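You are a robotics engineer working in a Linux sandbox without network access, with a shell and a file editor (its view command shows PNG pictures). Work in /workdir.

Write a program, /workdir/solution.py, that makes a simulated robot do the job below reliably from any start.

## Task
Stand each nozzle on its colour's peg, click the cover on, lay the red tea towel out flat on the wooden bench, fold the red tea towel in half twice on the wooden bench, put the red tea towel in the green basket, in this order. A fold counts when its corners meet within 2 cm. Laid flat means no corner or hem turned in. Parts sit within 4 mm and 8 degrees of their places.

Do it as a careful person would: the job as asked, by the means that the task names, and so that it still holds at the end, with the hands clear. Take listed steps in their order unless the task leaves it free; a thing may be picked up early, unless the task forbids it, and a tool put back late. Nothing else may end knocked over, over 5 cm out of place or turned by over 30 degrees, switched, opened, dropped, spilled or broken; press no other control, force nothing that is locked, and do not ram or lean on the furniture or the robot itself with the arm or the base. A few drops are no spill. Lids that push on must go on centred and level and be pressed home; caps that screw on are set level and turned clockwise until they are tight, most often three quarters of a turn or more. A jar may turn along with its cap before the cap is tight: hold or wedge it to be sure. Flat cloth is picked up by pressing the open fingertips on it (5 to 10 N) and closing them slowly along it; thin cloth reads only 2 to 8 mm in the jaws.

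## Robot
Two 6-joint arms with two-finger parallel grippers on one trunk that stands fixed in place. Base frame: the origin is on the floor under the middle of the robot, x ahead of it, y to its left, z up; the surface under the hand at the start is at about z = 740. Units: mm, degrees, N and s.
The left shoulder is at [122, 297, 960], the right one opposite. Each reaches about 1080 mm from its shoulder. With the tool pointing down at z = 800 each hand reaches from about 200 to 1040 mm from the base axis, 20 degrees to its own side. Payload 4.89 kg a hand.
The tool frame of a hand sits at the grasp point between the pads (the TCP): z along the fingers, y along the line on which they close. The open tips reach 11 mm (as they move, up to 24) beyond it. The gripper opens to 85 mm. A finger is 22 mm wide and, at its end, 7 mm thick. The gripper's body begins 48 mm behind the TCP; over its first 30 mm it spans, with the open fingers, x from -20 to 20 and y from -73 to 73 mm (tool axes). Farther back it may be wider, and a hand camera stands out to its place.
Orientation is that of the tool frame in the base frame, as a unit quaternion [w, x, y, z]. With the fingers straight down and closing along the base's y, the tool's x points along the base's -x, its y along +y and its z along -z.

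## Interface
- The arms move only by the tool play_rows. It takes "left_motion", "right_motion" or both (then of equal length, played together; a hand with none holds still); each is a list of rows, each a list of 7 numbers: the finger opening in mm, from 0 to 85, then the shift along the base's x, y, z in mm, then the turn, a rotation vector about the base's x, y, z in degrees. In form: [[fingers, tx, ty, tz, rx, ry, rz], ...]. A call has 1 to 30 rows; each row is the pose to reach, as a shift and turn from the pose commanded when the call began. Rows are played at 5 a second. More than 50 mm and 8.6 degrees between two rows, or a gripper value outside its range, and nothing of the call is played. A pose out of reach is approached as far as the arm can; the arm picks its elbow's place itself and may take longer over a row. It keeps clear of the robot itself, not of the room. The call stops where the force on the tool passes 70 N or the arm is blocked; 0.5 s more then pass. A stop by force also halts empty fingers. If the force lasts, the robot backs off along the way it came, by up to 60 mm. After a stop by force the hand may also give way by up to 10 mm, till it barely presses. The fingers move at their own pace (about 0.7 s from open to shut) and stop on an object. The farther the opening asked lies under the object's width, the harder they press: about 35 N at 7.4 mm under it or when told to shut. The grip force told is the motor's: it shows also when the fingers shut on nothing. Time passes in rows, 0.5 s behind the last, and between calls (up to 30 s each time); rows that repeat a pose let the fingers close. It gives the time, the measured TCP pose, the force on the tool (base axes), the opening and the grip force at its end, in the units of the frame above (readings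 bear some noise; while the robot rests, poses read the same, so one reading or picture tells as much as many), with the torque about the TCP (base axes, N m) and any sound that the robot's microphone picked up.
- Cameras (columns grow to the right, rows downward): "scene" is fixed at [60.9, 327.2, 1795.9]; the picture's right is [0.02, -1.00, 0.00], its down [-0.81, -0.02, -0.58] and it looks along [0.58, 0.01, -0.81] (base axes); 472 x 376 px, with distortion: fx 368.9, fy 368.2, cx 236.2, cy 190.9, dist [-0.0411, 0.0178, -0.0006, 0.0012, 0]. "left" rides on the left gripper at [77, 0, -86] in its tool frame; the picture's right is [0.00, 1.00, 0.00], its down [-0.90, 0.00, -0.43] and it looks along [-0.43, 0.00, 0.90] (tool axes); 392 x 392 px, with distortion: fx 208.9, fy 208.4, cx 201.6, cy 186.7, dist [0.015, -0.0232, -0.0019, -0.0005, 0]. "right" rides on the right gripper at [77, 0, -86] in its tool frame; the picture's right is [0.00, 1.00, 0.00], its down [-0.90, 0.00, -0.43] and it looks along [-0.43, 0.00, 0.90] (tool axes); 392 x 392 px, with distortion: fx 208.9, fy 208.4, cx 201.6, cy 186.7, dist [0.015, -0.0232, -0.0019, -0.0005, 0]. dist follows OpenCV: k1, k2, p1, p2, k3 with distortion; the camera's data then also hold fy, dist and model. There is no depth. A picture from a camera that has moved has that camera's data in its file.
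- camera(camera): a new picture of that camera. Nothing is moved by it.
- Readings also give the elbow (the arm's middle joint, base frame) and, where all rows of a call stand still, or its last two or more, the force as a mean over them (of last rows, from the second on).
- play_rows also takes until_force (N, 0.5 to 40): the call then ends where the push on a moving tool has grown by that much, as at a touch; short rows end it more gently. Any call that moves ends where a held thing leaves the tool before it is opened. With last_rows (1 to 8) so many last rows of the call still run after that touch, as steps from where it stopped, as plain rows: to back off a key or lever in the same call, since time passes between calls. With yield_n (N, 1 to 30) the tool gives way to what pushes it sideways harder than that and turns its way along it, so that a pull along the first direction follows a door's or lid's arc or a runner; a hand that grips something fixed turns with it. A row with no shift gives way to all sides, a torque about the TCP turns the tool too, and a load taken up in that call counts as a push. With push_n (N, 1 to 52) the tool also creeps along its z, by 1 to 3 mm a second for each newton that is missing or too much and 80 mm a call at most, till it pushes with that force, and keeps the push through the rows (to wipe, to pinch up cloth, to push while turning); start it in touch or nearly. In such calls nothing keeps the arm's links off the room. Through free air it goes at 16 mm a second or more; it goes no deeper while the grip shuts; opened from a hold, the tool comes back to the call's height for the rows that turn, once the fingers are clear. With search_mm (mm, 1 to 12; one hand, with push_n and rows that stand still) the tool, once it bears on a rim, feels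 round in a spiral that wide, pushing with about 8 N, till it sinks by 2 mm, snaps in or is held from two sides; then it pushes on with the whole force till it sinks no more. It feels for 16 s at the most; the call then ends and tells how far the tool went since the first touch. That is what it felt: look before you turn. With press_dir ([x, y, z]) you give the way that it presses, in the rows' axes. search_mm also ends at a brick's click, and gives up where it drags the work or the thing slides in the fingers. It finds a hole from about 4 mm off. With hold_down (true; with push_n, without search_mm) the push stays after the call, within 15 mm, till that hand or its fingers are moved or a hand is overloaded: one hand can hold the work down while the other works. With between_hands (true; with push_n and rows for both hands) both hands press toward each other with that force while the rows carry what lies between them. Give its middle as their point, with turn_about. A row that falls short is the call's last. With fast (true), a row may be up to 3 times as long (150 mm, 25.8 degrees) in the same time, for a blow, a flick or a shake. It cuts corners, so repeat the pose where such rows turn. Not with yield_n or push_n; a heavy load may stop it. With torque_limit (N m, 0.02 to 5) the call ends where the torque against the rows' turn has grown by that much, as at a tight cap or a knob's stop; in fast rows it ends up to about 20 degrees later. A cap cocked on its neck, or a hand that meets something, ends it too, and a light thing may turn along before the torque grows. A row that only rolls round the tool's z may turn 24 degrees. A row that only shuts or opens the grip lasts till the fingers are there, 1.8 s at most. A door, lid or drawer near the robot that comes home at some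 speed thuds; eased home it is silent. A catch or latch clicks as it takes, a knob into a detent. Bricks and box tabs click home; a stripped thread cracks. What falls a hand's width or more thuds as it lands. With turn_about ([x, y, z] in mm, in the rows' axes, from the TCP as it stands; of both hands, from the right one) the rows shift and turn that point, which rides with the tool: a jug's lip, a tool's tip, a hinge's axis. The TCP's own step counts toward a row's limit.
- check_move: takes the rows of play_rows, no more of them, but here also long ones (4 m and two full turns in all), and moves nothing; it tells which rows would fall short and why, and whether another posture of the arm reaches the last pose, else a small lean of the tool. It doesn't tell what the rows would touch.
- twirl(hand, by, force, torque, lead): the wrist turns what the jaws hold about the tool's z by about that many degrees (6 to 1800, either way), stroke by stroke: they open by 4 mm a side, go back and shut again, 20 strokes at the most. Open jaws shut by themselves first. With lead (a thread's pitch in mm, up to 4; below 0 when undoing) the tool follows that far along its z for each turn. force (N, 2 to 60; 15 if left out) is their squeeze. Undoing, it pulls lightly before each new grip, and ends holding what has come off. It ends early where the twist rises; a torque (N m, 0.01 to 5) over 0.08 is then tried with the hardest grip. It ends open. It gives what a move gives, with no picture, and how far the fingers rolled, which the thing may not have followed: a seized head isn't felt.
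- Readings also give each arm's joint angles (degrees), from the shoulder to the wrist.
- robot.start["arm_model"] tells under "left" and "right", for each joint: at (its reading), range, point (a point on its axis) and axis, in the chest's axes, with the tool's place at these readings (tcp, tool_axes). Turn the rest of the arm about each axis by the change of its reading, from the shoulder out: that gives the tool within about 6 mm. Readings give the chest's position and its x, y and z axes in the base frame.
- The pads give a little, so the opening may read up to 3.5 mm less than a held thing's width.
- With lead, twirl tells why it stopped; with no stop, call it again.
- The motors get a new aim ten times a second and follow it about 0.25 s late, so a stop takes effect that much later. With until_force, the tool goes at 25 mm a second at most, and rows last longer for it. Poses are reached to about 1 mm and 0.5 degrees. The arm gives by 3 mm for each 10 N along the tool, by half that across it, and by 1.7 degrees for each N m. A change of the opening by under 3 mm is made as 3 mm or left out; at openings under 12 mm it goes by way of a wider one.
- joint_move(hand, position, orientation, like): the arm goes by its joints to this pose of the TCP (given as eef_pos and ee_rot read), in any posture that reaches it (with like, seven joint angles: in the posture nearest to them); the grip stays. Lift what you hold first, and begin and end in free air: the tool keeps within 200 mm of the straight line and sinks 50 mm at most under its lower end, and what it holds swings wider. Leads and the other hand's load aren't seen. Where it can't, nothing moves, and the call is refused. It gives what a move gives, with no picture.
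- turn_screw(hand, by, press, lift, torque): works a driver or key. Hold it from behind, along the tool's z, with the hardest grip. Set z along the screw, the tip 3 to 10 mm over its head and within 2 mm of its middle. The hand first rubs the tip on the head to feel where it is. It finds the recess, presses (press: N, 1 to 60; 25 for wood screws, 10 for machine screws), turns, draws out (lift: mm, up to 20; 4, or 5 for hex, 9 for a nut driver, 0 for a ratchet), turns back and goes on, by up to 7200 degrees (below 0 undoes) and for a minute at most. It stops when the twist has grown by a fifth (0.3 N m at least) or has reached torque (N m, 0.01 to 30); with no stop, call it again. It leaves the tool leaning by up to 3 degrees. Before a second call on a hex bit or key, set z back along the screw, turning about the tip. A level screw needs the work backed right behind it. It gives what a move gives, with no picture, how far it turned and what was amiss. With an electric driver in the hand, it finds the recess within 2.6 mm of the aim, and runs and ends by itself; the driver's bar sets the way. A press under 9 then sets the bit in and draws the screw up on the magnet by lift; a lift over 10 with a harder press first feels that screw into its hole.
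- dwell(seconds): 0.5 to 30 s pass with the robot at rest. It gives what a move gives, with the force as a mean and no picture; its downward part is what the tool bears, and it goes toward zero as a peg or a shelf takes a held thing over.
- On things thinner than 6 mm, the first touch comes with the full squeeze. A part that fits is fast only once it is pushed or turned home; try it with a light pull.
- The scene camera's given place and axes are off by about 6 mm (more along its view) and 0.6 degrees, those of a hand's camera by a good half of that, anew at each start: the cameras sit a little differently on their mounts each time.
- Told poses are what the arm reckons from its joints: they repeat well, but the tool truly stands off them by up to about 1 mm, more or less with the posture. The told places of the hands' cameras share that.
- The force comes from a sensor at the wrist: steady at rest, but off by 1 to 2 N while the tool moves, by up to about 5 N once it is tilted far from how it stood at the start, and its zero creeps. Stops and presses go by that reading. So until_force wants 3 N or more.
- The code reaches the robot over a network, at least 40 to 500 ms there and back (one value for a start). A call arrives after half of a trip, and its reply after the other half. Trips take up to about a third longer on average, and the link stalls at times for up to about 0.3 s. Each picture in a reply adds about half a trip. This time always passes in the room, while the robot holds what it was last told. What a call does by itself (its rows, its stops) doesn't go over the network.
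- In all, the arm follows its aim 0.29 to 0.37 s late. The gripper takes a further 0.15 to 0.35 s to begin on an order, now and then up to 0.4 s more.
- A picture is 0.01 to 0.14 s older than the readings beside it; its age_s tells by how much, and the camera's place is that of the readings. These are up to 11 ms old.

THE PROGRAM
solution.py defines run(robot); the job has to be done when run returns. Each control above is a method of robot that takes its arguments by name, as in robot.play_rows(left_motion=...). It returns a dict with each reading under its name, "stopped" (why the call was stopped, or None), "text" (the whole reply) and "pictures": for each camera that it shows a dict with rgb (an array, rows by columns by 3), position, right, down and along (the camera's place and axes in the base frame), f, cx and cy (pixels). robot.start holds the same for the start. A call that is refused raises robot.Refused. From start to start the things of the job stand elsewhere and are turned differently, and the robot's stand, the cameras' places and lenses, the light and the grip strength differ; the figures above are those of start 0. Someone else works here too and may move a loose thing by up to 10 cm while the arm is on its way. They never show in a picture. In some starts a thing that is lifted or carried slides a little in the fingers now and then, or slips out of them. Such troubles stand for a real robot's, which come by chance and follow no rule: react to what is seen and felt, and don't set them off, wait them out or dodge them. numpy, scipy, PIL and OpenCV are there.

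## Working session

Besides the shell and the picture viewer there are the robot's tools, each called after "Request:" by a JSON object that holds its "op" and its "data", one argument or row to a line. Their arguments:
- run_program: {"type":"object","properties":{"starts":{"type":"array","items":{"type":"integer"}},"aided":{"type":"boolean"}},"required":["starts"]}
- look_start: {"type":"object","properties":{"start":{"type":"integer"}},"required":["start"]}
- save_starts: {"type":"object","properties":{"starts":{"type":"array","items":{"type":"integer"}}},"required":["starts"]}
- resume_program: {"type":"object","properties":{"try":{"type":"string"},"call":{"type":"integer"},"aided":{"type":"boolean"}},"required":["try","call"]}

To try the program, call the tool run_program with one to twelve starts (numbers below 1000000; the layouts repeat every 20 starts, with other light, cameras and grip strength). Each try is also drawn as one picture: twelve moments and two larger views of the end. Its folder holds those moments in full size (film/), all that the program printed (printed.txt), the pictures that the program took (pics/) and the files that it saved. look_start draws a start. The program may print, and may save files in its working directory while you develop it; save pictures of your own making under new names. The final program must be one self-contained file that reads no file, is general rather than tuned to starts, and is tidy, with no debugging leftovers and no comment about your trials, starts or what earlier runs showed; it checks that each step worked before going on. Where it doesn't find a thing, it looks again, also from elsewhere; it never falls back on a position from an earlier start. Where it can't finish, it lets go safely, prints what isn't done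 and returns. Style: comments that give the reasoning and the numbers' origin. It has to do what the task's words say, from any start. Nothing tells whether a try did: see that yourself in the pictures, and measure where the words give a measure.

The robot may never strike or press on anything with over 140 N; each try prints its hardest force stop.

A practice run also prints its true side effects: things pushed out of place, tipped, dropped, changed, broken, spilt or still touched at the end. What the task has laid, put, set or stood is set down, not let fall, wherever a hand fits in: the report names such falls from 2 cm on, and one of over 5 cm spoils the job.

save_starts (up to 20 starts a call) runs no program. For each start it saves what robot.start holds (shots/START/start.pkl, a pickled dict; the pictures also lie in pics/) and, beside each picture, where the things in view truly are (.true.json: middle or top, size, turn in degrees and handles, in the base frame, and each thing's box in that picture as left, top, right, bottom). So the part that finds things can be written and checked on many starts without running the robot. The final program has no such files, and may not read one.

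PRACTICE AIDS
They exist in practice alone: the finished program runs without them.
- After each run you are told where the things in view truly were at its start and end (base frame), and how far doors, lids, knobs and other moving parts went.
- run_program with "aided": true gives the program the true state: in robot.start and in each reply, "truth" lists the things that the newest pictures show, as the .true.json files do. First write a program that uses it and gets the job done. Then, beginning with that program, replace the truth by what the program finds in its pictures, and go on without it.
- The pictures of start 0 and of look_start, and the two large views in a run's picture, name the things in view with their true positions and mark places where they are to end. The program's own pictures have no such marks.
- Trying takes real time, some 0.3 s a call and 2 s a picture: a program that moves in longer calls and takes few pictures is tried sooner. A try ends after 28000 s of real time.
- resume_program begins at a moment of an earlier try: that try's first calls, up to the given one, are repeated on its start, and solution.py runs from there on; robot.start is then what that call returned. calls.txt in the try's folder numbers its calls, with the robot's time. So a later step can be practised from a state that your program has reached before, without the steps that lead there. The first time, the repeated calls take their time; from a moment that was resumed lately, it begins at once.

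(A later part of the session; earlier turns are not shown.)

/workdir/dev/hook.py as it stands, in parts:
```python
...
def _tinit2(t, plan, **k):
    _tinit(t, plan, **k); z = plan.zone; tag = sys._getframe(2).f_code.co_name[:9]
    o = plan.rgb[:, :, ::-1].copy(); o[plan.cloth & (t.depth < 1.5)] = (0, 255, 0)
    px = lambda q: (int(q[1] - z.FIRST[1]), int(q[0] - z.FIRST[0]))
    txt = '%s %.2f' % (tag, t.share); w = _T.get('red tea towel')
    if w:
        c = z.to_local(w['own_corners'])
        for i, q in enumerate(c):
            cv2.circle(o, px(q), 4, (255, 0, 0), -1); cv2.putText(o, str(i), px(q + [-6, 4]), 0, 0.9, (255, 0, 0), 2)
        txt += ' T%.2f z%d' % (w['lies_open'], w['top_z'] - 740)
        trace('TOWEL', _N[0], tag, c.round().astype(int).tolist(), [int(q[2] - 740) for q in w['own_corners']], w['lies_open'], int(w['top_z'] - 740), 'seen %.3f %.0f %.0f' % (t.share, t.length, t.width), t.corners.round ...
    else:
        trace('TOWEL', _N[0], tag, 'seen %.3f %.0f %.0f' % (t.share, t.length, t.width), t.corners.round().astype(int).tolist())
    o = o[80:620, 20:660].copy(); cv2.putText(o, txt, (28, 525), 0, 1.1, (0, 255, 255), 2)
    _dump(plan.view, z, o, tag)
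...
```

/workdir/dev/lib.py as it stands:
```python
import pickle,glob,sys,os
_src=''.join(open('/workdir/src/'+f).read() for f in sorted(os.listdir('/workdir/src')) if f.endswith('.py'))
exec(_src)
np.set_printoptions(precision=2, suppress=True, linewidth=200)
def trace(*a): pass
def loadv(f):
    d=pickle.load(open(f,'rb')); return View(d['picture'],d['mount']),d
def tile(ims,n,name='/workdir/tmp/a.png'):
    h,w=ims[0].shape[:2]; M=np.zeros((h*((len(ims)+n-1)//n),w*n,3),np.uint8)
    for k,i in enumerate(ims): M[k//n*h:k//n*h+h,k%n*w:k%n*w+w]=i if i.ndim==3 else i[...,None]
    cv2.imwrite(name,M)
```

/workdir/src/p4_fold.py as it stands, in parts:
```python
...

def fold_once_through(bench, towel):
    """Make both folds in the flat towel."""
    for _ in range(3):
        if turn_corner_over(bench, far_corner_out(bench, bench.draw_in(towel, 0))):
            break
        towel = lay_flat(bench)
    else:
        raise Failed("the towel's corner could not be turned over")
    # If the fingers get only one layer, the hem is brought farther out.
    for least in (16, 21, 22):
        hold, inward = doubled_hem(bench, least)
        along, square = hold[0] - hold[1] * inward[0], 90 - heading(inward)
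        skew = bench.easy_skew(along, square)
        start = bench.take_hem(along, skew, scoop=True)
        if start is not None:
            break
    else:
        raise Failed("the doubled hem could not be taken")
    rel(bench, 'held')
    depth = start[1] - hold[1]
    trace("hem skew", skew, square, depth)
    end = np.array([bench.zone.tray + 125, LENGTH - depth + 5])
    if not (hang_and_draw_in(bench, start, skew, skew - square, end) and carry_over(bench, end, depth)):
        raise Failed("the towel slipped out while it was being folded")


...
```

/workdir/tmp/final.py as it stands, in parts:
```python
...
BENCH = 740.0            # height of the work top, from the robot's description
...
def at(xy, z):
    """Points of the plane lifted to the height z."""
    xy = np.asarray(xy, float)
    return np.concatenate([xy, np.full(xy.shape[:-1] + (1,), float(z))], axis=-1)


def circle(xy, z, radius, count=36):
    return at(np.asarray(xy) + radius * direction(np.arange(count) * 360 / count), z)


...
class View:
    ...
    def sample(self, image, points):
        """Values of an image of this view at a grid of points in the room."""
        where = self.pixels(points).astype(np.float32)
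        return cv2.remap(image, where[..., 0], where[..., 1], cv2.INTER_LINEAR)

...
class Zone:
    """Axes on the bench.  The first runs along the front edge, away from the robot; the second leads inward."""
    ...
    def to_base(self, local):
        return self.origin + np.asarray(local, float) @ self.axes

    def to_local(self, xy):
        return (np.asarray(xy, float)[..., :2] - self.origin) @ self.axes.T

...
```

Request:
{"op": "run_program", "data": {
  "starts": [55,56,57,58,59,60,61,62,63,64,65,66],
  "aided": true
}}

```text
start 55: the program ran to its end; ended at 536 s after 285 calls; force stops 0; side effects: none; picture: runs/099_start55/film.png
truly, at the start (base frame, mm): red piping nozzle middle [477.0, 197.0, 766.0], turned -135.0 degrees; orange piping nozzle middle [368.0, 222.0, 766.0], turned -135.0 degrees; yellow piping nozzle middle [544.0, 130.0, 766.0], turned -135.0 degrees; green piping nozzle middle [410.0, 264.0, 766.0], turned -135.0 degrees; blue piping nozzle middle [502.0, 88.0, 766.0], turned -135.0 degrees; purple piping nozzle middle [435.0, 155.0, 766.0], turned -135.0 degrees; case cover middle [504.0, 334.0, 784.0], turned -135.0 degrees; red tea towel middle [741.0, 460.0, 759.0], its own corners [[838.0, 461.0, 741.0], [822.0, 387.0, 741.0], [622.0, 502.0, 741.0], [749.0, 606.0, 741.0]], 26% lying open; wooden bench top [890.0, 327.0, 740.0], turned -135.0 degrees; towel basket top [959.0, 657.0, 744.0], turned -140.0 degrees; nozzle leaflet middle [835.0, -117.0, 873.0], turned -133.0 degrees; nozzle case middle [614.0, 224.0, 765.0], turned -135.0 degrees; nozzle tray middle [511.0, 231.0, 746.0], turned -135.0 degrees
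truly, at the end (base frame, mm): red piping nozzle middle [590.0, 191.0, 782.0], turned 107.0 degrees; orange piping nozzle middle [629.0, 182.0, 782.0], turned -140.0 degrees; yellow piping nozzle middle [655.0, 210.0, 782.0], turned -97.0 degrees; green piping nozzle middle [644.0, 247.0, 782.0], turned 151.0 degrees; blue piping nozzle middle [607.0, 257.0, 782.0], turned -97.0 degrees; purple piping nozzle middle [580.0, 229.0, 782.0], turned -39.0 degrees; case cover middle [617.0, 220.0, 793.0], turned -103.0 degrees; red tea towel middle [947.0, 659.0, 753.0], its own corners [[829.0, 696.0, 745.0], [834.0, 692.0, 747.0], [829.0, 703.0, 748.0], [832.0, 690.0, 760.0]], 24% lying open; wooden bench top [890.0, 327.0, 740.0], turned -135.0 degrees; towel basket top [963.0, 660.0, 744.0], turned -140.0 degrees; green basket middle [963.0, 660.0, 760.0], turned -140.0 degrees
Done.

start 56: the program ran to its end; ended at 621 s after 289 calls; force stops 0; side effects: none; picture: runs/099_start56/film.png
truly, at the start (base frame, mm): red piping nozzle middle [548.0, 268.0, 766.0], turned -135.0 degrees; orange piping nozzle middle [438.0, 293.0, 766.0], turned -135.0 degrees; yellow piping nozzle middle [615.0, 201.0, 766.0], turned -135.0 degrees; green piping nozzle middle [481.0, 335.0, 766.0], turned -135.0 degrees; blue piping nozzle middle [573.0, 158.0, 766.0], turned -135.0 degrees; purple piping nozzle middle [506.0, 226.0, 766.0], turned -135.0 degrees; case cover middle [575.0, 405.0, 784.0], turned -135.0 degrees; red tea towel middle [812.0, 530.0, 759.0], its own corners [[909.0, 532.0, 741.0], [893.0, 458.0, 741.0], [693.0, 573.0, 741.0], [820.0, 677.0, 741.0]], 26% lying open; wooden bench top [960.0, 397.0, 740.0], turned -135.0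 degrees; towel basket top [1008.0, 721.0, 744.0], turned -119.0 degrees; nozzle tray middle [582.0, 302.0, 746.0], turned -135.0 degrees; nozzle case middle [685.0, 295.0, 765.0], turned -135.0 degrees; nozzle leaflet middle [919.0, 23.0, 873.0], turned -136.0 degrees
truly, at the end (base frame, mm): red piping nozzle middle [659.0, 268.0, 782.0], turned 111.0 degrees; orange piping nozzle middle [696.0, 258.0, 782.0], turned -25.0 degrees; yellow piping nozzle middle [723.0, 286.0, 782.0], turned -97.0 degrees; green piping nozzle middle [714.0, 322.0, 782.0], turned 150.0 degrees; blue piping nozzle middle [677.0, 333.0, 782.0], turned -105.0 degrees; purple piping nozzle middle [649.0, 306.0, 782.0], turned -52.0 degrees; case cover middle [686.0, 295.0, 793.0], turned -99.0 degrees; red tea towel middle [991.0, 719.0, 751.0], its own corners [[861.0, 714.0, 745.0], [867.0, 717.0, 747.0], [866.0, 715.0, 748.0], [871.0, 706.0, 760.0]], 25% lying open; wooden bench top [960.0, 397.0, 740.0], turned -135.0 degrees; towel basket top [1012.0, 724.0, 744.0], turned -119.0 degrees; green basket middle [1012.0, 724.0, 760.0], turned -119.0 degrees
Done.

start 57: the program ran to its end; ended at 614 s after 316 calls; force stops 0; side effects: none; picture: runs/099_start57/film.png
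truly, at the start (base frame, mm): red piping nozzle middle [477.0, 197.0, 766.0], turned -135.0 degrees; orange piping nozzle middle [368.0, 222.0, 766.0], turned -135.0 degrees; yellow piping nozzle middle [544.0, 130.0, 766.0], turned -135.0 degrees; green piping nozzle middle [410.0, 264.0, 766.0], turned -135.0 degrees; blue piping nozzle middle [502.0, 88.0, 766.0], turned -135.0 degrees; purple piping nozzle middle [435.0, 155.0, 766.0], turned -135.0 degrees; case cover middle [504.0, 334.0, 784.0], turned -135.0 degrees; red tea towel middle [741.0, 460.0, 759.0], its own corners [[838.0, 461.0, 741.0], [822.0, 387.0, 741.0], [622.0, 502.0, 741.0], [749.0, 606.0, 741.0]], 26% lying open; wooden bench top [890.0, 327.0, 740.0], turned -135.0 degrees; towel basket top [955.0, 699.0, 744.0], turned -133.0 degrees; nozzle leaflet middle [824.0, -100.0, 873.0], turned -134.0 degrees; nozzle tray middle [511.0, 231.0, 746.0], turned -135.0 degrees; nozzle case middle [614.0, 224.0, 765.0], turned -135.0 degrees
truly, at the end (base frame, mm): red piping nozzle middle [587.0, 196.0, 782.0], turned 107.0 degrees; orange piping nozzle middle [626.0, 187.0, 782.0], turned -144.0 degrees; yellow piping nozzle middle [653.0, 215.0, 782.0], turned -98.0 degrees; green piping nozzle middle [642.0, 251.0, 782.0], turned 157.0 degrees; blue piping nozzle middle [605.0, 261.0, 782.0], turned -98.0 degrees; purple piping nozzle middle [578.0, 235.0, 782.0], turned -37.0 degrees; case cover middle [615.0, 224.0, 793.0], turned -103.0 degrees; red tea towel middle [941.0, 704.0, 751.0], its own corners [[813.0, 713.0, 745.0], [816.0, 706.0, 747.0], [821.0, 719.0, 751.0], [827.0, 710.0, 757.0]], 25% lying open; wooden bench top [890.0, 327.0, 740.0], turned -135.0 degrees; towel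 basket top [955.0, 699.0, 744.0], turned -133.0 degrees
Done.

start 58: the program ran to its end; ended at 510 s after 277 calls; force stops 0; side effects: none; picture: runs/099_start58/film.png
truly, at the start (base frame, mm): red piping nozzle middle [477.0, 197.0, 766.0], turned -135.0 degrees; orange piping nozzle middle [368.0, 222.0, 766.0], turned -135.0 degrees; yellow piping nozzle middle [544.0, 130.0, 766.0], turned -135.0 degrees; green piping nozzle middle [410.0, 264.0, 766.0], turned -135.0 degrees; blue piping nozzle middle [502.0, 88.0, 766.0], turned -135.0 degrees; purple piping nozzle middle [435.0, 155.0, 766.0], turned -135.0 degrees; case cover middle [504.0, 334.0, 784.0], turned -135.0 degrees; red tea towel middle [741.0, 460.0, 759.0], its own corners [[838.0, 461.0, 741.0], [822.0, 387.0, 741.0], [622.0, 502.0, 741.0], [749.0, 606.0, 741.0]], 26% lying open; wooden bench top [890.0, 327.0, 740.0], turned -135.0 degrees; towel basket top [974.0, 676.0, 744.0], turned -159.0 degrees; nozzle tray middle [511.0, 231.0, 746.0], turned -135.0 degrees; nozzle case middle [614.0, 224.0, 765.0], turned -135.0 degrees; nozzle leaflet middle [891.0, -49.0, 873.0], turned -139.0 degrees
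truly, at the end (base frame, mm): red piping nozzle middle [593.0, 199.0, 782.0], turned 107.0 degrees; orange piping nozzle middle [630.0, 189.0, 782.0], turned -136.0 degrees; yellow piping nozzle middle [657.0, 215.0, 782.0], turned -92.0 degrees; green piping nozzle middle [647.0, 255.0, 782.0], turned 149.0 degrees; blue piping nozzle middle [610.0, 264.0, 782.0], turned -97.0 degrees; purple piping nozzle middle [582.0, 236.0, 782.0], turned -36.0 degrees; case cover middle [619.0, 226.0, 793.0], turned -103.0 degrees; red tea towel middle [971.0, 701.0, 753.0], its own corners [[860.0, 760.0, 747.0], [866.0, 756.0, 749.0], [863.0, 762.0, 752.0], [865.0, 754.0, 757.0]], 24% lying open; wooden bench top [890.0, 327.0, 740.0], turned -135.0 degrees; towel basket top [985.0, 685.0, 744.0], turned -159.0 degrees; green basket middle [985.0, 685.0, 760.0], turned -159.0 degrees
Done.

start 59: the program ran to its end; ended at 546 s after 305 calls; force stops 0; side effects: none; picture: runs/099_start59/film.png
truly, at the start (base frame, mm): red piping nozzle middle [548.0, 127.0, 766.0], turned -135.0 degrees; orange piping nozzle middle [438.0, 151.0, 766.0], turned -135.0 degrees; yellow piping nozzle middle [615.0, 59.0, 766.0], turned -135.0 degrees; green piping nozzle middle [481.0, 194.0, 766.0], turned -135.0 degrees; blue piping nozzle middle [573.0, 17.0, 766.0], turned -135.0 degrees; purple piping nozzle middle [506.0, 84.0, 766.0], turned -135.0 degrees; case cover middle [575.0, 264.0, 784.0], turned -135.0 degrees; red tea towel middle [812.0, 389.0, 759.0], its own corners [[909.0, 390.0, 741.0], [893.0, 317.0, 741.0], [693.0, 431.0, 741.0], [820.0, 535.0, 741.0]], 26% lying open; wooden bench top [960.0, 256.0, 740.0], turned -135.0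 degrees; towel basket top [970.0, 573.0, 744.0], turned -129.0 degrees; nozzle leaflet middle [905.0, -156.0, 873.0], turned -140.0 degrees; nozzle tray middle [582.0, 161.0, 746.0], turned -135.0 degrees; nozzle case middle [685.0, 153.0, 765.0], turned -135.0 degrees
truly, at the end (base frame, mm): red piping nozzle middle [660.0, 126.0, 782.0], turned -70.0 degrees; orange piping nozzle middle [699.0, 117.0, 782.0], turned -137.0 degrees; yellow piping nozzle middle [725.0, 145.0, 782.0], turned -91.0 degrees; green piping nozzle middle [714.0, 181.0, 782.0], turned 155.0 degrees; blue piping nozzle middle [676.0, 191.0, 782.0], turned -44.0 degrees; purple piping nozzle middle [649.0, 164.0, 782.0], turned -36.0 degrees; case cover middle [687.0, 154.0, 793.0], turned -99.0 degrees; red tea towel middle [961.0, 576.0, 752.0], its own corners [[833.0, 575.0, 745.0], [845.0, 603.0, 746.0], [835.0, 589.0, 747.0], [837.0, 582.0, 753.0]], 24% lying open; wooden bench top [960.0, 256.0, 740.0], turned -135.0 degrees; towel basket top [975.0, 577.0, 744.0], turned -130.0 degrees; green basket middle [975.0, 577.0, 760.0], turned -130.0 degrees
Not done: fold it twice

start 60: the program ran to its end; ended at 548 s after 270 calls; force stops 0; side effects: none; picture: runs/099_start60/film.png
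truly, at the start (base frame, mm): red piping nozzle middle [477.0, 197.0, 766.0], turned -135.0 degrees; orange piping nozzle middle [368.0, 222.0, 766.0], turned -135.0 degrees; yellow piping nozzle middle [544.0, 130.0, 766.0], turned -135.0 degrees; green piping nozzle middle [410.0, 264.0, 766.0], turned -135.0 degrees; blue piping nozzle middle [502.0, 88.0, 766.0], turned -135.0 degrees; purple piping nozzle middle [435.0, 155.0, 766.0], turned -135.0 degrees; case cover middle [504.0, 334.0, 784.0], turned -135.0 degrees; red tea towel middle [741.0, 460.0, 759.0], its own corners [[838.0, 461.0, 741.0], [822.0, 387.0, 741.0], [622.0, 502.0, 741.0], [749.0, 606.0, 741.0]], 26% lying open; wooden bench top [890.0, 327.0, 740.0], turned -135.0 degrees; towel basket top [979.0, 673.0, 744.0], turned -162.0 degrees; nozzle case middle [614.0, 224.0, 765.0], turned -135.0 degrees; nozzle tray middle [511.0, 231.0, 746.0], turned -135.0 degrees; nozzle leaflet middle [830.0, -63.0, 873.0], turned -139.0 degrees
truly, at the end (base frame, mm): red piping nozzle middle [589.0, 196.0, 782.0], turned 114.0 degrees; orange piping nozzle middle [628.0, 187.0, 782.0], turned -142.0 degrees; yellow piping nozzle middle [654.0, 214.0, 782.0], turned -97.0 degrees; green piping nozzle middle [645.0, 251.0, 782.0], turned 150.0 degrees; blue piping nozzle middle [607.0, 261.0, 782.0], turned -97.0 degrees; purple piping nozzle middle [579.0, 235.0, 782.0], turned -37.0 degrees; case cover middle [617.0, 224.0, 793.0], turned -103.0 degrees; red tea towel middle [975.0, 690.0, 753.0], its own corners [[883.0, 780.0, 745.0], [877.0, 768.0, 745.0], [894.0, 749.0, 748.0], [883.0, 759.0, 759.0]], 24% lying open; wooden bench top [890.0, 327.0, 740.0], turned -135.0 degrees; towel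 basket top [991.0, 683.0, 744.0], turned -162.0 degrees
Done.

start 61: the program ran to its end; ended at 535 s after 285 calls; force stops 0; side effects: none; picture: runs/099_start61/film.png
truly, at the start (base frame, mm): red piping nozzle middle [548.0, 127.0, 766.0], turned -135.0 degrees; orange piping nozzle middle [438.0, 151.0, 766.0], turned -135.0 degrees; yellow piping nozzle middle [615.0, 59.0, 766.0], turned -135.0 degrees; green piping nozzle middle [481.0, 194.0, 766.0], turned -135.0 degrees; blue piping nozzle middle [573.0, 17.0, 766.0], turned -135.0 degrees; purple piping nozzle middle [506.0, 84.0, 766.0], turned -135.0 degrees; case cover middle [575.0, 264.0, 784.0], turned -135.0 degrees; red tea towel middle [812.0, 389.0, 759.0], its own corners [[909.0, 390.0, 741.0], [893.0, 317.0, 741.0], [693.0, 431.0, 741.0], [820.0, 535.0, 741.0]], 26% lying open; wooden bench top [960.0, 256.0, 740.0], turned -135.0 degrees; towel basket top [1059.0, 611.0, 744.0], turned -147.0 degrees; nozzle tray middle [582.0, 161.0, 746.0], turned -135.0 degrees; nozzle case middle [685.0, 153.0, 765.0], turned -135.0 degrees; nozzle leaflet middle [932.0, -121.0, 873.0], turned -129.0 degrees
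truly, at the end (base frame, mm): red piping nozzle middle [660.0, 127.0, 782.0], turned -69.0 degrees; orange piping nozzle middle [698.0, 118.0, 782.0], turned -138.0 degrees; yellow piping nozzle middle [725.0, 144.0, 782.0], turned -93.0 degrees; green piping nozzle middle [715.0, 182.0, 782.0], turned 157.0 degrees; blue piping nozzle middle [678.0, 193.0, 782.0], turned -99.0 degrees; purple piping nozzle middle [650.0, 166.0, 782.0], turned -37.0 degrees; case cover middle [687.0, 155.0, 793.0], turned -99.0 degrees; red tea towel middle [1020.0, 599.0, 752.0], its own corners [[903.0, 641.0, 750.0], [909.0, 634.0, 750.0], [904.0, 644.0, 751.0], [906.0, 634.0, 757.0]], 24% lying open; wooden bench top [960.0, 256.0, 740.0], turned -135.0 degrees; towel basket top [1039.0, 590.0, 744.0], turned -147.0 degrees; green basket middle [1039.0, 590.0, 760.0], turned -147.0 degrees
Done.

start 62: the program ran to its end; ended at 500 s after 261 calls; force stops 0; side effects: none; picture: runs/099_start62/film.png
truly, at the start (base frame, mm): red piping nozzle middle [477.0, 339.0, 766.0], turned -135.0 degrees; orange piping nozzle middle [368.0, 363.0, 766.0], turned -135.0 degrees; yellow piping nozzle middle [544.0, 272.0, 766.0], turned -135.0 degrees; green piping nozzle middle [410.0, 406.0, 766.0], turned -135.0 degrees; blue piping nozzle middle [502.0, 229.0, 766.0], turned -135.0 degrees; purple piping nozzle middle [435.0, 296.0, 766.0], turned -135.0 degrees; case cover middle [504.0, 476.0, 784.0], turned -135.0 degrees; red tea towel middle [741.0, 601.0, 759.0], its own corners [[838.0, 602.0, 741.0], [822.0, 529.0, 741.0], [622.0, 643.0, 741.0], [749.0, 747.0, 741.0]], 26% lying open; wooden bench top [890.0, 468.0, 740.0], turned -135.0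 degrees; towel basket top [915.0, 792.0, 744.0], turned -145.0 degrees; nozzle case middle [614.0, 366.0, 765.0], turned -135.0 degrees; nozzle tray middle [511.0, 373.0, 746.0], turned -135.0 degrees; nozzle leaflet middle [868.0, 74.0, 873.0], turned -138.0 degrees
truly, at the end (base frame, mm): red piping nozzle middle [589.0, 342.0, 782.0], turned 108.0 degrees; orange piping nozzle middle [627.0, 331.0, 782.0], turned -137.0 degrees; yellow piping nozzle middle [655.0, 357.0, 782.0], turned -93.0 degrees; green piping nozzle middle [646.0, 396.0, 782.0], turned 149.0 degrees; blue piping nozzle middle [609.0, 406.0, 782.0], turned -113.0 degrees; purple piping nozzle middle [580.0, 380.0, 782.0], turned -63.0 degrees; case cover middle [617.0, 368.0, 793.0], turned -106.0 degrees; red tea towel middle [897.0, 805.0, 750.0], its own corners [[777.0, 833.0, 749.0], [782.0, 829.0, 749.0], [777.0, 840.0, 750.0], [781.0, 833.0, 757.0]], 25% lying open; wooden bench top [890.0, 468.0, 740.0], turned -135.0 degrees; towel basket top [920.0, 796.0, 744.0], turned -145.0 degrees; green basket middle [920.0, 796.0, 760.0], turned -145.0 degrees
Done.

start 63: the program ran to its end; ended at 511 s after 289 calls; force stops 0; side effects: none; picture: runs/099_start63/film.png
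truly, at the start (base frame, mm): red piping nozzle middle [477.0, 197.0, 766.0], turned -135.0 degrees; orange piping nozzle middle [368.0, 222.0, 766.0], turned -135.0 degrees; yellow piping nozzle middle [544.0, 130.0, 766.0], turned -135.0 degrees; green piping nozzle middle [410.0, 264.0, 766.0], turned -135.0 degrees; blue piping nozzle middle [502.0, 88.0, 766.0], turned -135.0 degrees; purple piping nozzle middle [435.0, 155.0, 766.0], turned -135.0 degrees; case cover middle [504.0, 334.0, 784.0], turned -135.0 degrees; red tea towel middle [741.0, 460.0, 759.0], its own corners [[838.0, 461.0, 741.0], [822.0, 387.0, 741.0], [622.0, 502.0, 741.0], [749.0, 606.0, 741.0]], 26% lying open; wooden bench top [890.0, 327.0, 740.0], turned -135.0 degrees; towel basket top [1032.0, 706.0, 744.0], turned -139.0 degrees; nozzle leaflet middle [855.0, -64.0, 873.0], turned -138.0 degrees; nozzle case middle [614.0, 224.0, 765.0], turned -135.0 degrees; nozzle tray middle [511.0, 231.0, 746.0], turned -135.0 degrees
truly, at the end (base frame, mm): red piping nozzle middle [592.0, 191.0, 782.0], turned 108.0 degrees; orange piping nozzle middle [630.0, 182.0, 782.0], turned -139.0 degrees; yellow piping nozzle middle [657.0, 210.0, 782.0], turned -96.0 degrees; green piping nozzle middle [646.0, 247.0, 782.0], turned 151.0 degrees; blue piping nozzle middle [608.0, 256.0, 782.0], turned -96.0 degrees; purple piping nozzle middle [581.0, 229.0, 782.0], turned -39.0 degrees; case cover middle [618.0, 220.0, 793.0], turned -103.0 degrees; red tea towel middle [998.0, 697.0, 751.0], its own corners [[877.0, 714.0, 752.0], [883.0, 709.0, 752.0], [877.0, 720.0, 753.0], [881.0, 714.0, 760.0]], 25% lying open; wooden bench top [890.0, 327.0, 740.0], turned -135.0 degrees; towel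 basket top [1018.0, 693.0, 744.0], turned -139.0 degrees
Done.

start 64: the program ran to its end; ended at 554 s after 298 calls; force stops 0; side effects: none; picture: runs/099_start64/film.png
truly, at the start (base frame, mm): red piping nozzle middle [477.0, 197.0, 766.0], turned -135.0 degrees; orange piping nozzle middle [368.0, 222.0, 766.0], turned -135.0 degrees; yellow piping nozzle middle [544.0, 130.0, 766.0], turned -135.0 degrees; green piping nozzle middle [410.0, 264.0, 766.0], turned -135.0 degrees; blue piping nozzle middle [502.0, 88.0, 766.0], turned -135.0 degrees; purple piping nozzle middle [435.0, 155.0, 766.0], turned -135.0 degrees; case cover middle [504.0, 334.0, 784.0], turned -135.0 degrees; red tea towel middle [741.0, 460.0, 759.0], its own corners [[838.0, 461.0, 741.0], [822.0, 387.0, 741.0], [622.0, 502.0, 741.0], [749.0, 606.0, 741.0]], 26% lying open; wooden bench top [890.0, 327.0, 740.0], turned -135.0 degrees; towel basket top [1017.0, 717.0, 744.0], turned -127.0 degrees; nozzle case middle [614.0, 224.0, 765.0], turned -135.0 degrees; nozzle leaflet middle [805.0, -74.0, 873.0], turned -140.0 degrees; nozzle tray middle [511.0, 231.0, 746.0], turned -135.0 degrees
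truly, at the end (base frame, mm): red piping nozzle middle [586.0, 194.0, 782.0], turned 110.0 degrees; orange piping nozzle middle [625.0, 184.0, 782.0], turned -143.0 degrees; yellow piping nozzle middle [652.0, 212.0, 782.0], turned -92.0 degrees; green piping nozzle middle [643.0, 248.0, 782.0], turned 149.0 degrees; blue piping nozzle middle [605.0, 258.0, 782.0], turned -98.0 degrees; purple piping nozzle middle [576.0, 232.0, 782.0], turned -38.0 degrees; case cover middle [614.0, 222.0, 793.0], turned -105.0 degrees; red tea towel middle [1001.0, 716.0, 752.0], its own corners [[872.0, 726.0, 745.0], [880.0, 723.0, 747.0], [875.0, 723.0, 749.0], [881.0, 709.0, 756.0]], 24% lying open; wooden bench top [890.0, 327.0, 740.0], turned -135.0 degrees; towel basket top [1017.0, 717.0, 744.0], turned -127.0 degrees
Not done: fold it twice

start 65: the program ran to its end; ended at 664 s after 323 calls; force stops 0; side effects: none; picture: runs/099_start65/film.png
truly, at the start (base frame, mm): red piping nozzle middle [513.0, 91.0, 766.0], turned -135.0 degrees; orange piping nozzle middle [403.0, 116.0, 766.0], turned -135.0 degrees; yellow piping nozzle middle [580.0, 24.0, 766.0], turned -135.0 degrees; green piping nozzle middle [445.0, 158.0, 766.0], turned -135.0 degrees; blue piping nozzle middle [537.0, -18.0, 766.0], turned -135.0 degrees; purple piping nozzle middle [470.0, 49.0, 766.0], turned -135.0 degrees; case cover middle [540.0, 228.0, 784.0], turned -135.0 degrees; red tea towel middle [777.0, 354.0, 759.0], its own corners [[874.0, 355.0, 741.0], [857.0, 281.0, 741.0], [657.0, 396.0, 741.0], [785.0, 500.0, 741.0]], 26% lying open; wooden bench top [925.0, 221.0, 740.0], turned -135.0 degrees; towel basket top [989.0, 544.0, 744.0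], turned -133.0 degrees; nozzle tray middle [547.0, 125.0, 746.0], turned -135.0 degrees; nozzle case middle [650.0, 118.0, 765.0], turned -135.0 degrees; nozzle leaflet middle [896.0, -212.0, 873.0], turned -135.0 degrees
truly, at the end (base frame, mm): red piping nozzle middle [626.0, 91.0, 782.0], turned -60.0 degrees; orange piping nozzle middle [664.0, 81.0, 782.0], turned -97.0 degrees; yellow piping nozzle middle [691.0, 110.0, 782.0], turned 87.0 degrees; green piping nozzle middle [680.0, 146.0, 782.0], turned 159.0 degrees; blue piping nozzle middle [642.0, 155.0, 782.0], turned -89.0 degrees; purple piping nozzle middle [616.0, 128.0, 782.0], turned 151.0 degrees; case cover middle [652.0, 118.0, 793.0], turned -99.0 degrees; red tea towel middle [972.0, 534.0, 751.0], its own corners [[848.0, 553.0, 745.0], [855.0, 566.0, 746.0], [849.0, 565.0, 748.0], [853.0, 560.0, 755.0]], 25% lying open; wooden bench top [925.0, 221.0, 740.0], turned -135.0 degrees; towel basket top [989.0, 544.0, 744.0], turned -133.0 degrees; green basket middle [989.0, 544.0, 760.0], turned -133.0 degrees
Done.

start 66: the program ran to its end; ended at 485 s after 270 calls; force stops 0; side effects: none; picture: runs/099_start66/film.png
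truly, at the start (base frame, mm): red piping nozzle middle [477.0, 197.0, 766.0], turned -135.0 degrees; orange piping nozzle middle [368.0, 222.0, 766.0], turned -135.0 degrees; yellow piping nozzle middle [544.0, 130.0, 766.0], turned -135.0 degrees; green piping nozzle middle [410.0, 264.0, 766.0], turned -135.0 degrees; blue piping nozzle middle [502.0, 88.0, 766.0], turned -135.0 degrees; purple piping nozzle middle [435.0, 155.0, 766.0], turned -135.0 degrees; case cover middle [504.0, 334.0, 784.0], turned -135.0 degrees; red tea towel middle [741.0, 460.0, 759.0], its own corners [[838.0, 461.0, 741.0], [822.0, 387.0, 741.0], [622.0, 502.0, 741.0], [749.0, 606.0, 741.0]], 26% lying open; wooden bench top [890.0, 327.0, 740.0], turned -135.0 degrees; towel basket top [938.0, 671.0, 744.0], turned -139.0 degrees; nozzle leaflet middle [866.0, -12.0, 873.0], turned -133.0 degrees; nozzle tray middle [511.0, 231.0, 746.0], turned -135.0 degrees; nozzle case middle [614.0, 224.0, 765.0], turned -135.0 degrees
truly, at the end (base frame, mm): red piping nozzle middle [590.0, 202.0, 782.0], turned 112.0 degrees; orange piping nozzle middle [628.0, 190.0, 782.0], turned -137.0 degrees; yellow piping nozzle middle [656.0, 216.0, 782.0], turned -99.0 degrees; green piping nozzle middle [647.0, 254.0, 782.0], turned 148.0 degrees; blue piping nozzle middle [610.0, 265.0, 782.0], turned -99.0 degrees; purple piping nozzle middle [582.0, 239.0, 782.0], turned -38.0 degrees; case cover middle [618.0, 227.0, 793.0], turned -103.0 degrees; red tea towel middle [931.0, 681.0, 751.0], its own corners [[813.0, 712.0, 745.0], [816.0, 708.0, 747.0], [811.0, 715.0, 749.0], [814.0, 706.0, 761.0]], 24% lying open; wooden bench top [890.0, 327.0, 740.0], turned -135.0 degrees; towel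 basket top [944.0, 677.0, 744.0], turned -139.0 degrees; green basket middle [944.0, 677.0, 760.0], turned -139.0 degrees
Done.
```

```bash
cd /workdir; python3 dev/tab3.py 099; python3 dev/reg.py 099; for s in 59 60 64; do echo == $s; grep -A60 "\] hover" runs/099_start$s/trace.txt | grep -v "TOWEL\|BASKET" | cut -c1-200; done
```

```text
099/55 far(25,-19) mir(20) c2(-12,1) err(3,1) d(-3,10,31) >(7,2,27) h-18 grip(-7)(-1,8,13)2.40 e(1,6) w137 p(223,154) 13/20 13/18
099/56 far(25,-15) mir(18) c2(-7,1) err(1,-4) d(6,5,32) >(33,-8,8) h-17 grip(-6)(31,-3,19)2.50 e(5,2) w138 p(225,153) 12/17 13/20
099/57 far(25,-11) mir(14) c2(-10,-8) err(17,-1) d(9,9,25) >(15,2,35) h-40 >(14,14,23) h-23 grip(-1)(7,20,23)2.90 e(-8,5) w140 p(223,151) 13/14 14/19
099/58 far(22,-14) mir(18) c2(-8,5) err(6,0) d(-2,9,15) >(1,3,26) h-24 grip(-11)(-2,10,9)2.30 e(5,4) w137 p(223,152) 9/11 8/13
099/59 far(25,-12) mir(21) c2(-7,1) err(1,-5) d(-6,7,17) >(19,-16,31) h-24 grip(-8)(7,1,20)2.40 e(28,-14) w154 p(225,161) 32/32 30/30
099/60 far(25,-16) mir(19) c2(-12,-11) err(9,-2) d(0,7,31) >(2,9,25) h-27 grip(0)(-10,3,17)2.40 e(-8,8) w142 p(220,151) 26/26 33/33
099/61 far(24,-12) mir(19) c2(-3,8) err(4,-2) d(-3,6,11) >(0,6,16) h-15 >(0,3,26) h-22 grip(-8)(-3,8,12)2.40 e(3,6) w136 p(222,151) 12/12 11/12
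099/62 far(23,-11) mir(16) c2(-4,8) err(6,-2) d(-3,7,11) >(2,7,14) h-15 >(1,4,24) h-22 grip(-8)(0,8,9)2.40 e(1,5) w138 p(225,152) 13/13 12/12
099/63 far(24,-15) mir(18) c2(-6,0) err(3,-3) d(-6,6,21) >(-2,4,18) h-15 >(0,3,26) h-21 grip(-10)(-4,7,10)2.30 e(2,5) w135 p(222,151) 13/14 13/13
099/64 far(25,-13) mir(16) c2(-4,2) err(3,0) d(-1,9,29) >(12,0,24) h-15 >(18,0,28) h-22 grip(-7)(11,2,21)2.50 e(1,7) w139 p(224,157) 15/19 19/22
099/65 far(23,-14) mir(22) c2(-7,0) err(6,2) d(-1,12,19) >(33,-14,21) h-20 grip(-10)(14,3,32)2.30 e(12,-3) w143 p(227,151) 13/16 15/15
099/66 far(25,-21) mir(20) c2(-10,0) err(5,0) d(0,8,33) >(6,2,21) h-17 grip(-6)(1,5,14)2.30 e(-2,3) w138 p(226,154) 9/18 9/17
         skew   far   mir   err    c2 dheld    g2    da    dg    dz    hs    sq depth    h2    h3    d2    d3     e    eb
099/56      8   -15    18    -4    -7     5    -6    31    -3    19     3     3    15    -5    26    10    15     5     2
099/59      0   -12    21    -5    -7     7    -8     7     1    20     6     6    21    -4    11    10    24    28   -14
099/64      8   -13    16     0    -4     9    -7    11     2    21     7     7    19    -2    31    11    14     1     7
099/60      8   -16    19    -2   -12     7     0   -10     3    17     7     7    23   -32    11   -21    14    -8     8
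099/65     -4   -14    22     2    -7    12   -10    14     3    32    -2     6    18   -14    12     7    21    12    -3
099/66      8   -21    20     0   -10     8    -6     1     5    14     4     4    14     1    32    11    16    -2     3
099/63      8   -15    18    -3    -6     6   -10    -4     7    10     5     5    18    -3    21     6    15     2     5
099/55      8   -19    20     1   -12    10    -7    -1     8    13     5     5    15     4    33    11     3     1     6
099/61      0   -12    19    -2    -3     6    -8    -3     8    12     5     5    19    10    38    13    18     3     6
099/62      8   -11    16    -2    -4     7    -8     0     8     9     6     6    19    -4    19     8    15     1     5
099/58      8   -14    18     0    -8     9   -11    -2    10     9     5     5    21    -1    37    10    17     5     4
099/57      8   -11    14    -1   -10     9    -1     7    20    23     9    13    20    -6    34    12    17    -8     5
dheld [ 7.6   0.12  0.47  0.92 -0.23] 1.8911342863183696 0.6188680907644486
dg [ 3.89  1.24  1.77  1.57 -0.37] 5.522680508593631 4.640681608206423
== 59
[407] hover [-164.  -11.] [-10.6  -3.5]
[411] turned 0 [17.  21.2] [-164.  -12.] True 1.70
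[411] SPREAD held 431 431 [[148, 278, 1], [-102, 420, 1], [-165, -7, 1], [-171, 0, 18]] 0.59 38
[421] cone [-112.3  410.5] [ 8.6 56.7] [-122.2  -23.9] 5.44
[433] hem -119.81 2.40 [1.5 1.5 0.2]
[433] REL held [[266, 280, -8], [15, 417, -8], [-47, -8, 3], [-40, -7, 23]]
[433] hem skew 5.62 5.62 20.87
[439] REL hang [[-63, 28, -422], [-49, 26, -421], [-46, -4, 12], [-50, 11, 12]]
[451] REL drawn [[-108, -395, -11], [-80, -409, -10], [-44, 10, 12], [-43, 24, 10]]
[455] free end [-163.4    0. ] [ 9.2 56.6] 154.13 11.79
[460] goal [-105.7   11.6]
[460] REL down [[-55, 7, -16], [-26, -6, -15], [-47, -4, 0], [-53, -4, 6]]
[469] pack 225.17 161.30
[469] SPREAD folded 32 32 [[-160, 19, 1], [-131, 6, 2], [-150, 5, 2], [-157, 6, 8]] 0.26 27
[471] fetch 51.42 -41.42
[476] slide [231.8 157.6] [185.3 157.6] 0.00 6.76 None [2.7 2.4 8.8] [ 1.5  1.  -9.7]
[480] fetch 6.08 0
[492] slide [-43.9  94.3] [36.1 94.3] 8.63 0.00 None [-2.1 -2.   6.9] [ 0.3 -0.5 -3.1]
[495] open end [-39.8 -12.9] [ 0.2 57.3] 215.01
[501] slide [ 5.3 41.9] [ 5.3 32.9] 0.16 0.00 None [ 1.7 -2.8  6. ] [ 0.7  0.2 -2.8]
[506] open end [-36.9 -18.9] [-0.9 57.3] 215.01
[519] hem -36.87 3.10 [3.3 0.1 8.1]
[519] REL held [[-30, 0, -3], [1, -5, 0], [-17, -10, 1], [-24, -11, 3]]
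[527] carry 30.00 -0.89 True
[537] REL down [[-28, 7, 5], [2, -5, 3], [-15, -3, 12], [-18, 0, 15]]
[544] SPREAD END 30 30 [[-100, -98, 5], [-72, -109, 6], [-89, -106, 7], [-92, -100, 13]] 0.24 41
[546] TODO ['fold it twice']
== 60
[407] hover [-170.  -14.] [-22.4  -6.5]
[412] turned 8 [17.  19.4] [-184.   -14.5] True 1.70
[412] SPREAD held 431 431 [[128, 271, 2], [-110, 411, 1], [-193, -12, -11], [-193, -5, 20]] 0.60 33
[422] cone [-118.1  406.1] [10.3 56.4] [-146.9  -26.8] -0.27
[435] hem -143.40 2.40 [ 1.4 -1.8  2.5]
[435] REL held [[271, 274, -6], [31, 412, -7], [-32, 0, -7], [-42, 3, 10]]
[435] hem skew 7.39 7.39 23.42
[442] REL hang [[-14, 14, -431], [-68, 25, -417], [-27, -32, -5], [-43, 11, 0]]
[455] REL drawn [[-69, -419, -13], [-77, -411, -13], [-39, -21, 2], [-43, 14, -7]]
[459] free end [-132.8    0. ] [ 4.9 57.1] 141.85 4.48
[464] goal [-82.7  11.7]
[464] REL down [[-38, -11, -16], [-46, -3, -15], [-37, 16, -13], [-46, 4, -1]]
[474] pack 220.09 151.46
[474] SPREAD folded 26 26 [[-121, 1, 1], [-129, 9, 1], [-120, 27, 4], [-129, 14, 13]] 0.26 27
[476] fetch 15.04 0
[490] slide [-25.6  99.1] [54.4 99.1] 5.27 0.00 None [-1.8 -2.1  7.5] [ 0.3 -1.4 -3.2]
[494] open end [-19.3  -2.1] [ 0.7 57.3] 209.56
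[501] slide [26.3 52.4] [26.3 32.5] 0.65 0.00 None [ 1.7 -1.4  5. ] [ 0.4 -0.6 -3.1]
[506] open end [-19.4 -20.6] [-0.1 57.3] 209.56
[518] hem -19.45 4.80 [ 4.7 -3.2 14.3]
[518] REL held [[-18, -15, 2], [-26, -11, 2], [-18, 7, -1], [-25, -8, 4]]
[527] carry 30.00 -0.05 True
[537] REL down [[-9, -14, 16], [-19, -14, 16], [-19, -1, -2], [-18, -10, 15]]
[546] SPREAD END 33 33 [[-6, -145, 5], [-19, -140, 5], [-20, -115, 8], [-21, -130, 19]] 0.24 36
[548] TODO []
== 64
[409] hover [-167.   -4.] [-17.2  -0.9]
[413] turned 8 [17.  16.1] [-167.   -4.] True 1.60
[413] SPREAD held 433 433 [[157, 279, 1], [-92, 422, 1], [-170, -4, 2], [-171, 5, 31]] 0.61 31
[423] cone [-100.6  418.5] [10.1 56.4] [-122.6  -15.4] 4.60
[428] slide [-104.    32.1] [-105.5   23.6] 0.00 0.00 None [ 0.7 -1.   5.1] [ 0.9 -0.2 -4.1]
[432] cone [-103.  412.] [ 9.8 56.5] [-123.8  -21.9] 3.77
[444] hem -121.17 2.50 [-3.2 -0.1 -1.4]
[444] REL held [[274, 280, -7], [25, 418, -7], [-51, -7, -6], [-40, -5, 15]]
[444] hem skew 6.85 6.85 18.56
[451] REL hang [[-40, 17, -435], [-39, 13, -423], [-51, -2, 11], [-44, 31, -3]]
[463] REL drawn [[-81, -419, -10], [-80, -412, -8], [-49, 11, 8], [-59, 14, -8]]
[467] free end [-133.5    0. ] [ 3.7 57.2] 138.65 0.15
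[471] goal [-85.8   3.6]
[471] REL down [[-47, -4, -17], [-45, 3, -15], [-51, -8, -2], [-61, 6, 1]]
[481] pack 224.27 157.15
[481] SPREAD folded 15 19 [[-133, 0, 1], [-132, 8, 3], [-136, -5, 3], [-146, 7, 13]] 0.27 25
[483] fetch 0.00 0
[494] slide [-34.8  93.9] [65.2 93.9] 4.40 0.00 None [-2.  -2.4  5.9] [ 0.4 -0.1 -3.1]
[498] open end [-10.5 -12.7] [ 3.7 57.2] 215.25
[504] slide [37.9 39.3] [37.9 30. ] 3.70 0.00 None [ 1.3 -2.4  4.7] [ 0.1 -0.6 -2.6]
[510] open end [ -7.7 -24.1] [ 0.2 57.3] 215.25
[526] hem -7.74 6.80 [-2.1 -1.   4.1]
[526] REL held [[-17, -9, 0], [-17, -3, 0], [-20, -14, 3], [-29, -5, 9]]
[534] carry 30.00 0.21 True
[544] REL down [[-15, -2, 12], [-15, 2, 7], [-16, -5, 17], [-25, 4, 16]]
[552] SPREAD END 19 22 [[-97, -110, 5], [-94, -102, 7], [-97, -106, 9], [-103, -91, 16]] 0.24 33
[554] TODO ['fold it twice']
```

```bash
cd /workdir && cat dev/snaps.py; cat > dev/cn.py <<'E'
"cone close-ups: turned snap + first doubled_hem view, for runs given as NNN/start"
from lib import *
ims=[]
for r in sys.argv[1:]:
    d='/workdir/runs/%s_start%s'%tuple(r.split('/')); V=[loadv(f) for f in sorted(glob.glob(d+'/v*.pkl'))]
    for k,(v,x) in enumerate(V):
        if x['tag']=='turned':
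            ims.append(cv2.resize(v.rgb[100:330,70:330,::-1],(390,345),interpolation=cv2.INTER_CUBIC)); cv2.putText(ims[-1],r,(5,25),0,.8,(0,255,255),2)
            v,x=V[k+1]; z=Zone(*x['zone']); g=np.stack(np.meshgrid(np.arange(-210,50,1/1.5),np.arange(170,-60,-1/1.5)),-1)
            o=np.ascontiguousarray(v.sample(v.rgb,at(z.to_base(g),BENCH+8))[:345,:390,::-1]); w=x['truth'].get('red tea towel')
            if w:
                for i,q in enumerate(z.to_local(w['own_corners'])): cv2.circle(o,(int((q[0]+210)*1.5),int((170-q[1])*1.5)),3,(255,0,0) if i==2 else (0,255,0),-1)
            ims.append(o)
tile(ims,4)
E
cd dev; python3 cn.py 099/56 099/59 099/65 099/60 099/64 099/62
```

```text
"usage: snaps.py x0 x1 y0 y1 scale percol run/start/view ... : raw picture crops"
import sys,pickle,cv2,numpy as np
x0,x1,y0,y1=map(int,sys.argv[1:5]); s=float(sys.argv[5]); n=int(sys.argv[6]); ims=[]
for it in sys.argv[7:]:
    r,st,v=it.split('/'); d=pickle.load(open(f'/workdir/runs/{r}_start{st}/v{int(v):02d}.pkl','rb'))
    im=cv2.resize(d['picture']['rgb'][y0:y1,x0:x1,::-1],None,fx=s,fy=s,interpolation=cv2.INTER_CUBIC)
    cv2.putText(im,it+' '+d['tag'],(3,14),0,.5,(0,255,255),1); ims.append(im)
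while len(ims)%n: ims.append(ims[0]*0)
M=np.vstack([np.hstack(ims[i:i+n]) for i in range(0,len(ims),n)]); cv2.imwrite('/workdir/tmp/a.png',M); print(M.shape)
```

View /workdir/tmp/a.png

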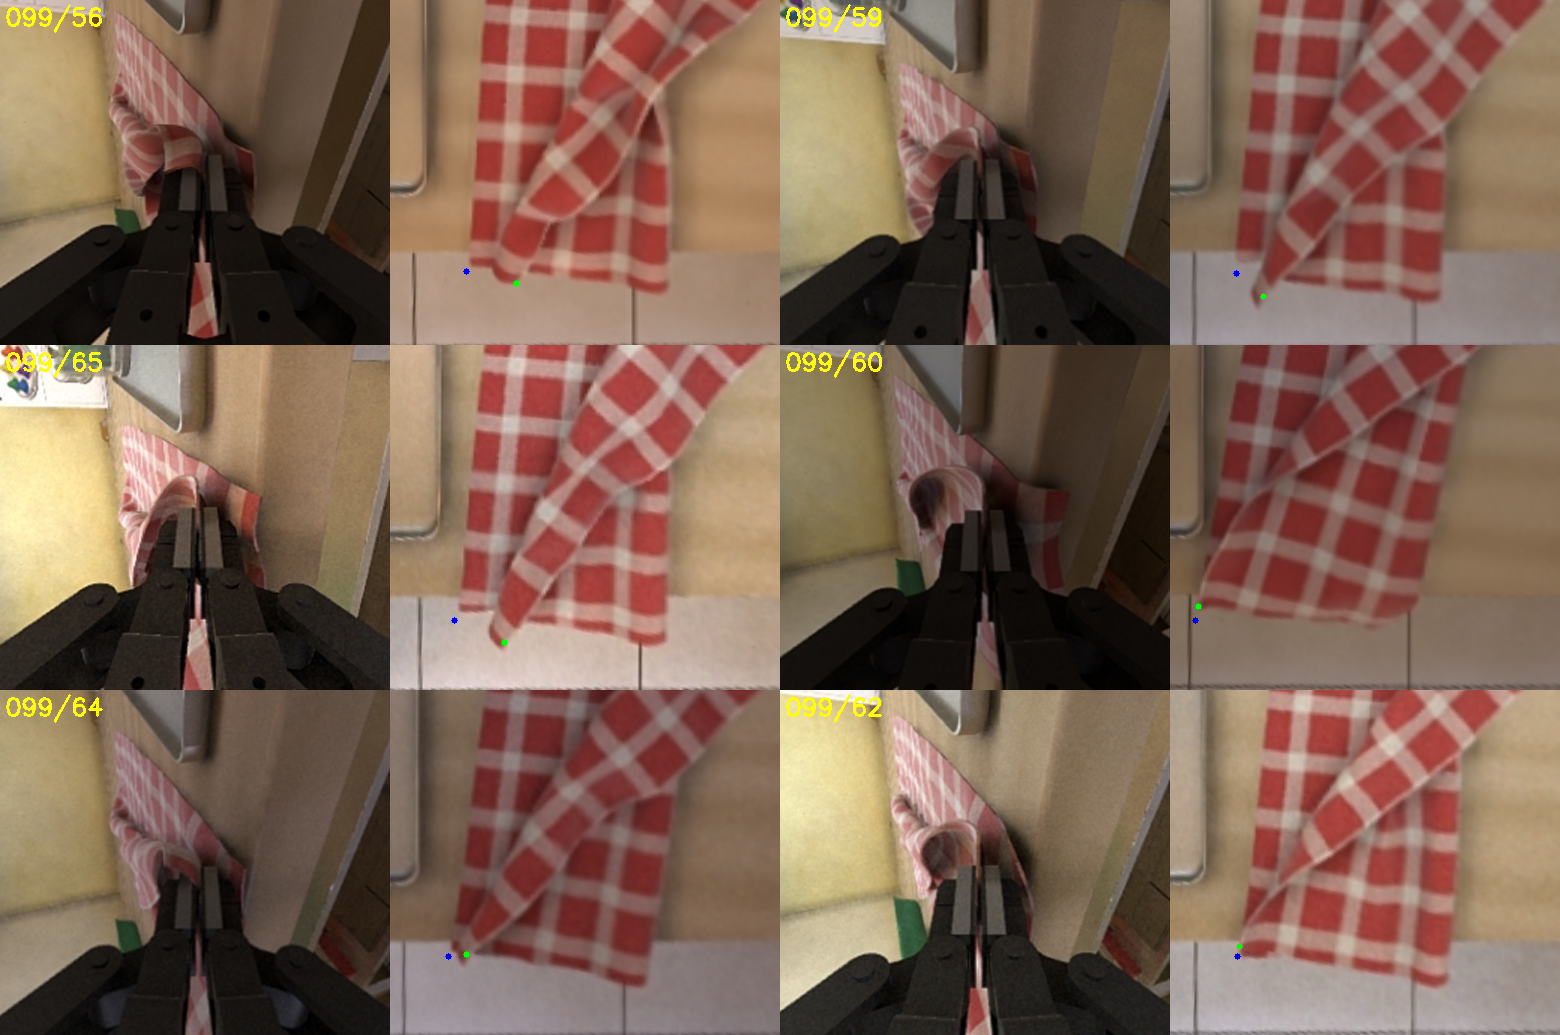

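```bash
cd /workdir && cat dev/calls.py; cat > dev/st.py <<'E'
"the view from the top of the arch and the pack"
from lib import *
ims=[]
for r in sys.argv[1:]:
    d='/workdir/runs/%s_start%s'%tuple(r.split('/')); V=[loadv(f) for f in sorted(glob.glob(d+'/v*.pkl'))]
    for k,(v,x) in enumerate(V):
        if x['tag']=='fold_once' and 'zone' in x:
            ims.append(v.rgb[:,:,::-1].copy()); cv2.putText(ims[-1],r,(5,25),0,.8,(0,255,255),2)
            v,x=V[k+1]; z=Zone(*x['zone']); g=np.stack(np.meshgrid(np.arange(-200,80,1/1.4),np.arange(245,-35,-1/1.4)),-1)
            o=np.ascontiguousarray(v.sample(v.rgb,at(z.to_base(g),BENCH+8))[:392,:392,::-1]); w=x['truth'].get('red tea towel')
            if w:
                for i,q in enumerate(z.to_local(w['own_corners'])): cv2.putText(o,str(i),(int((q[0]+200)*1.4)-4,int((245-q[1])*1.4)+5),0,.45,(255,0,0),1)
            ims.append(o)
tile(ims,4)
E
cd dev; python3 st.py 090/27 098/45 099/59 099/60 099/64 099/62
```

```text
"usage: calls.py run pattern [nth] : the call number at which the nth matching trace line was written"
import sys,glob,re
for d in sorted(glob.glob(f'/workdir/runs/{sys.argv[1]}_start*'),key=lambda d:int(d.split('start')[-1])):
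    L=[l for l in open(d+'/trace.txt') if re.search(sys.argv[2],l)]; k=int(sys.argv[3]) if len(sys.argv)>3 else 0
    if len(L)<=max(k,0): continue
    t=float(L[k][1:L[k].index(']')]); C=[l.split() for l in open(d+'/calls.txt')]
    c=[x for x in C if x[3]=='play_rows' and float(x[1])<t+0.6][-1]; print(d.split('/')[-1],c[0],c[1])
```

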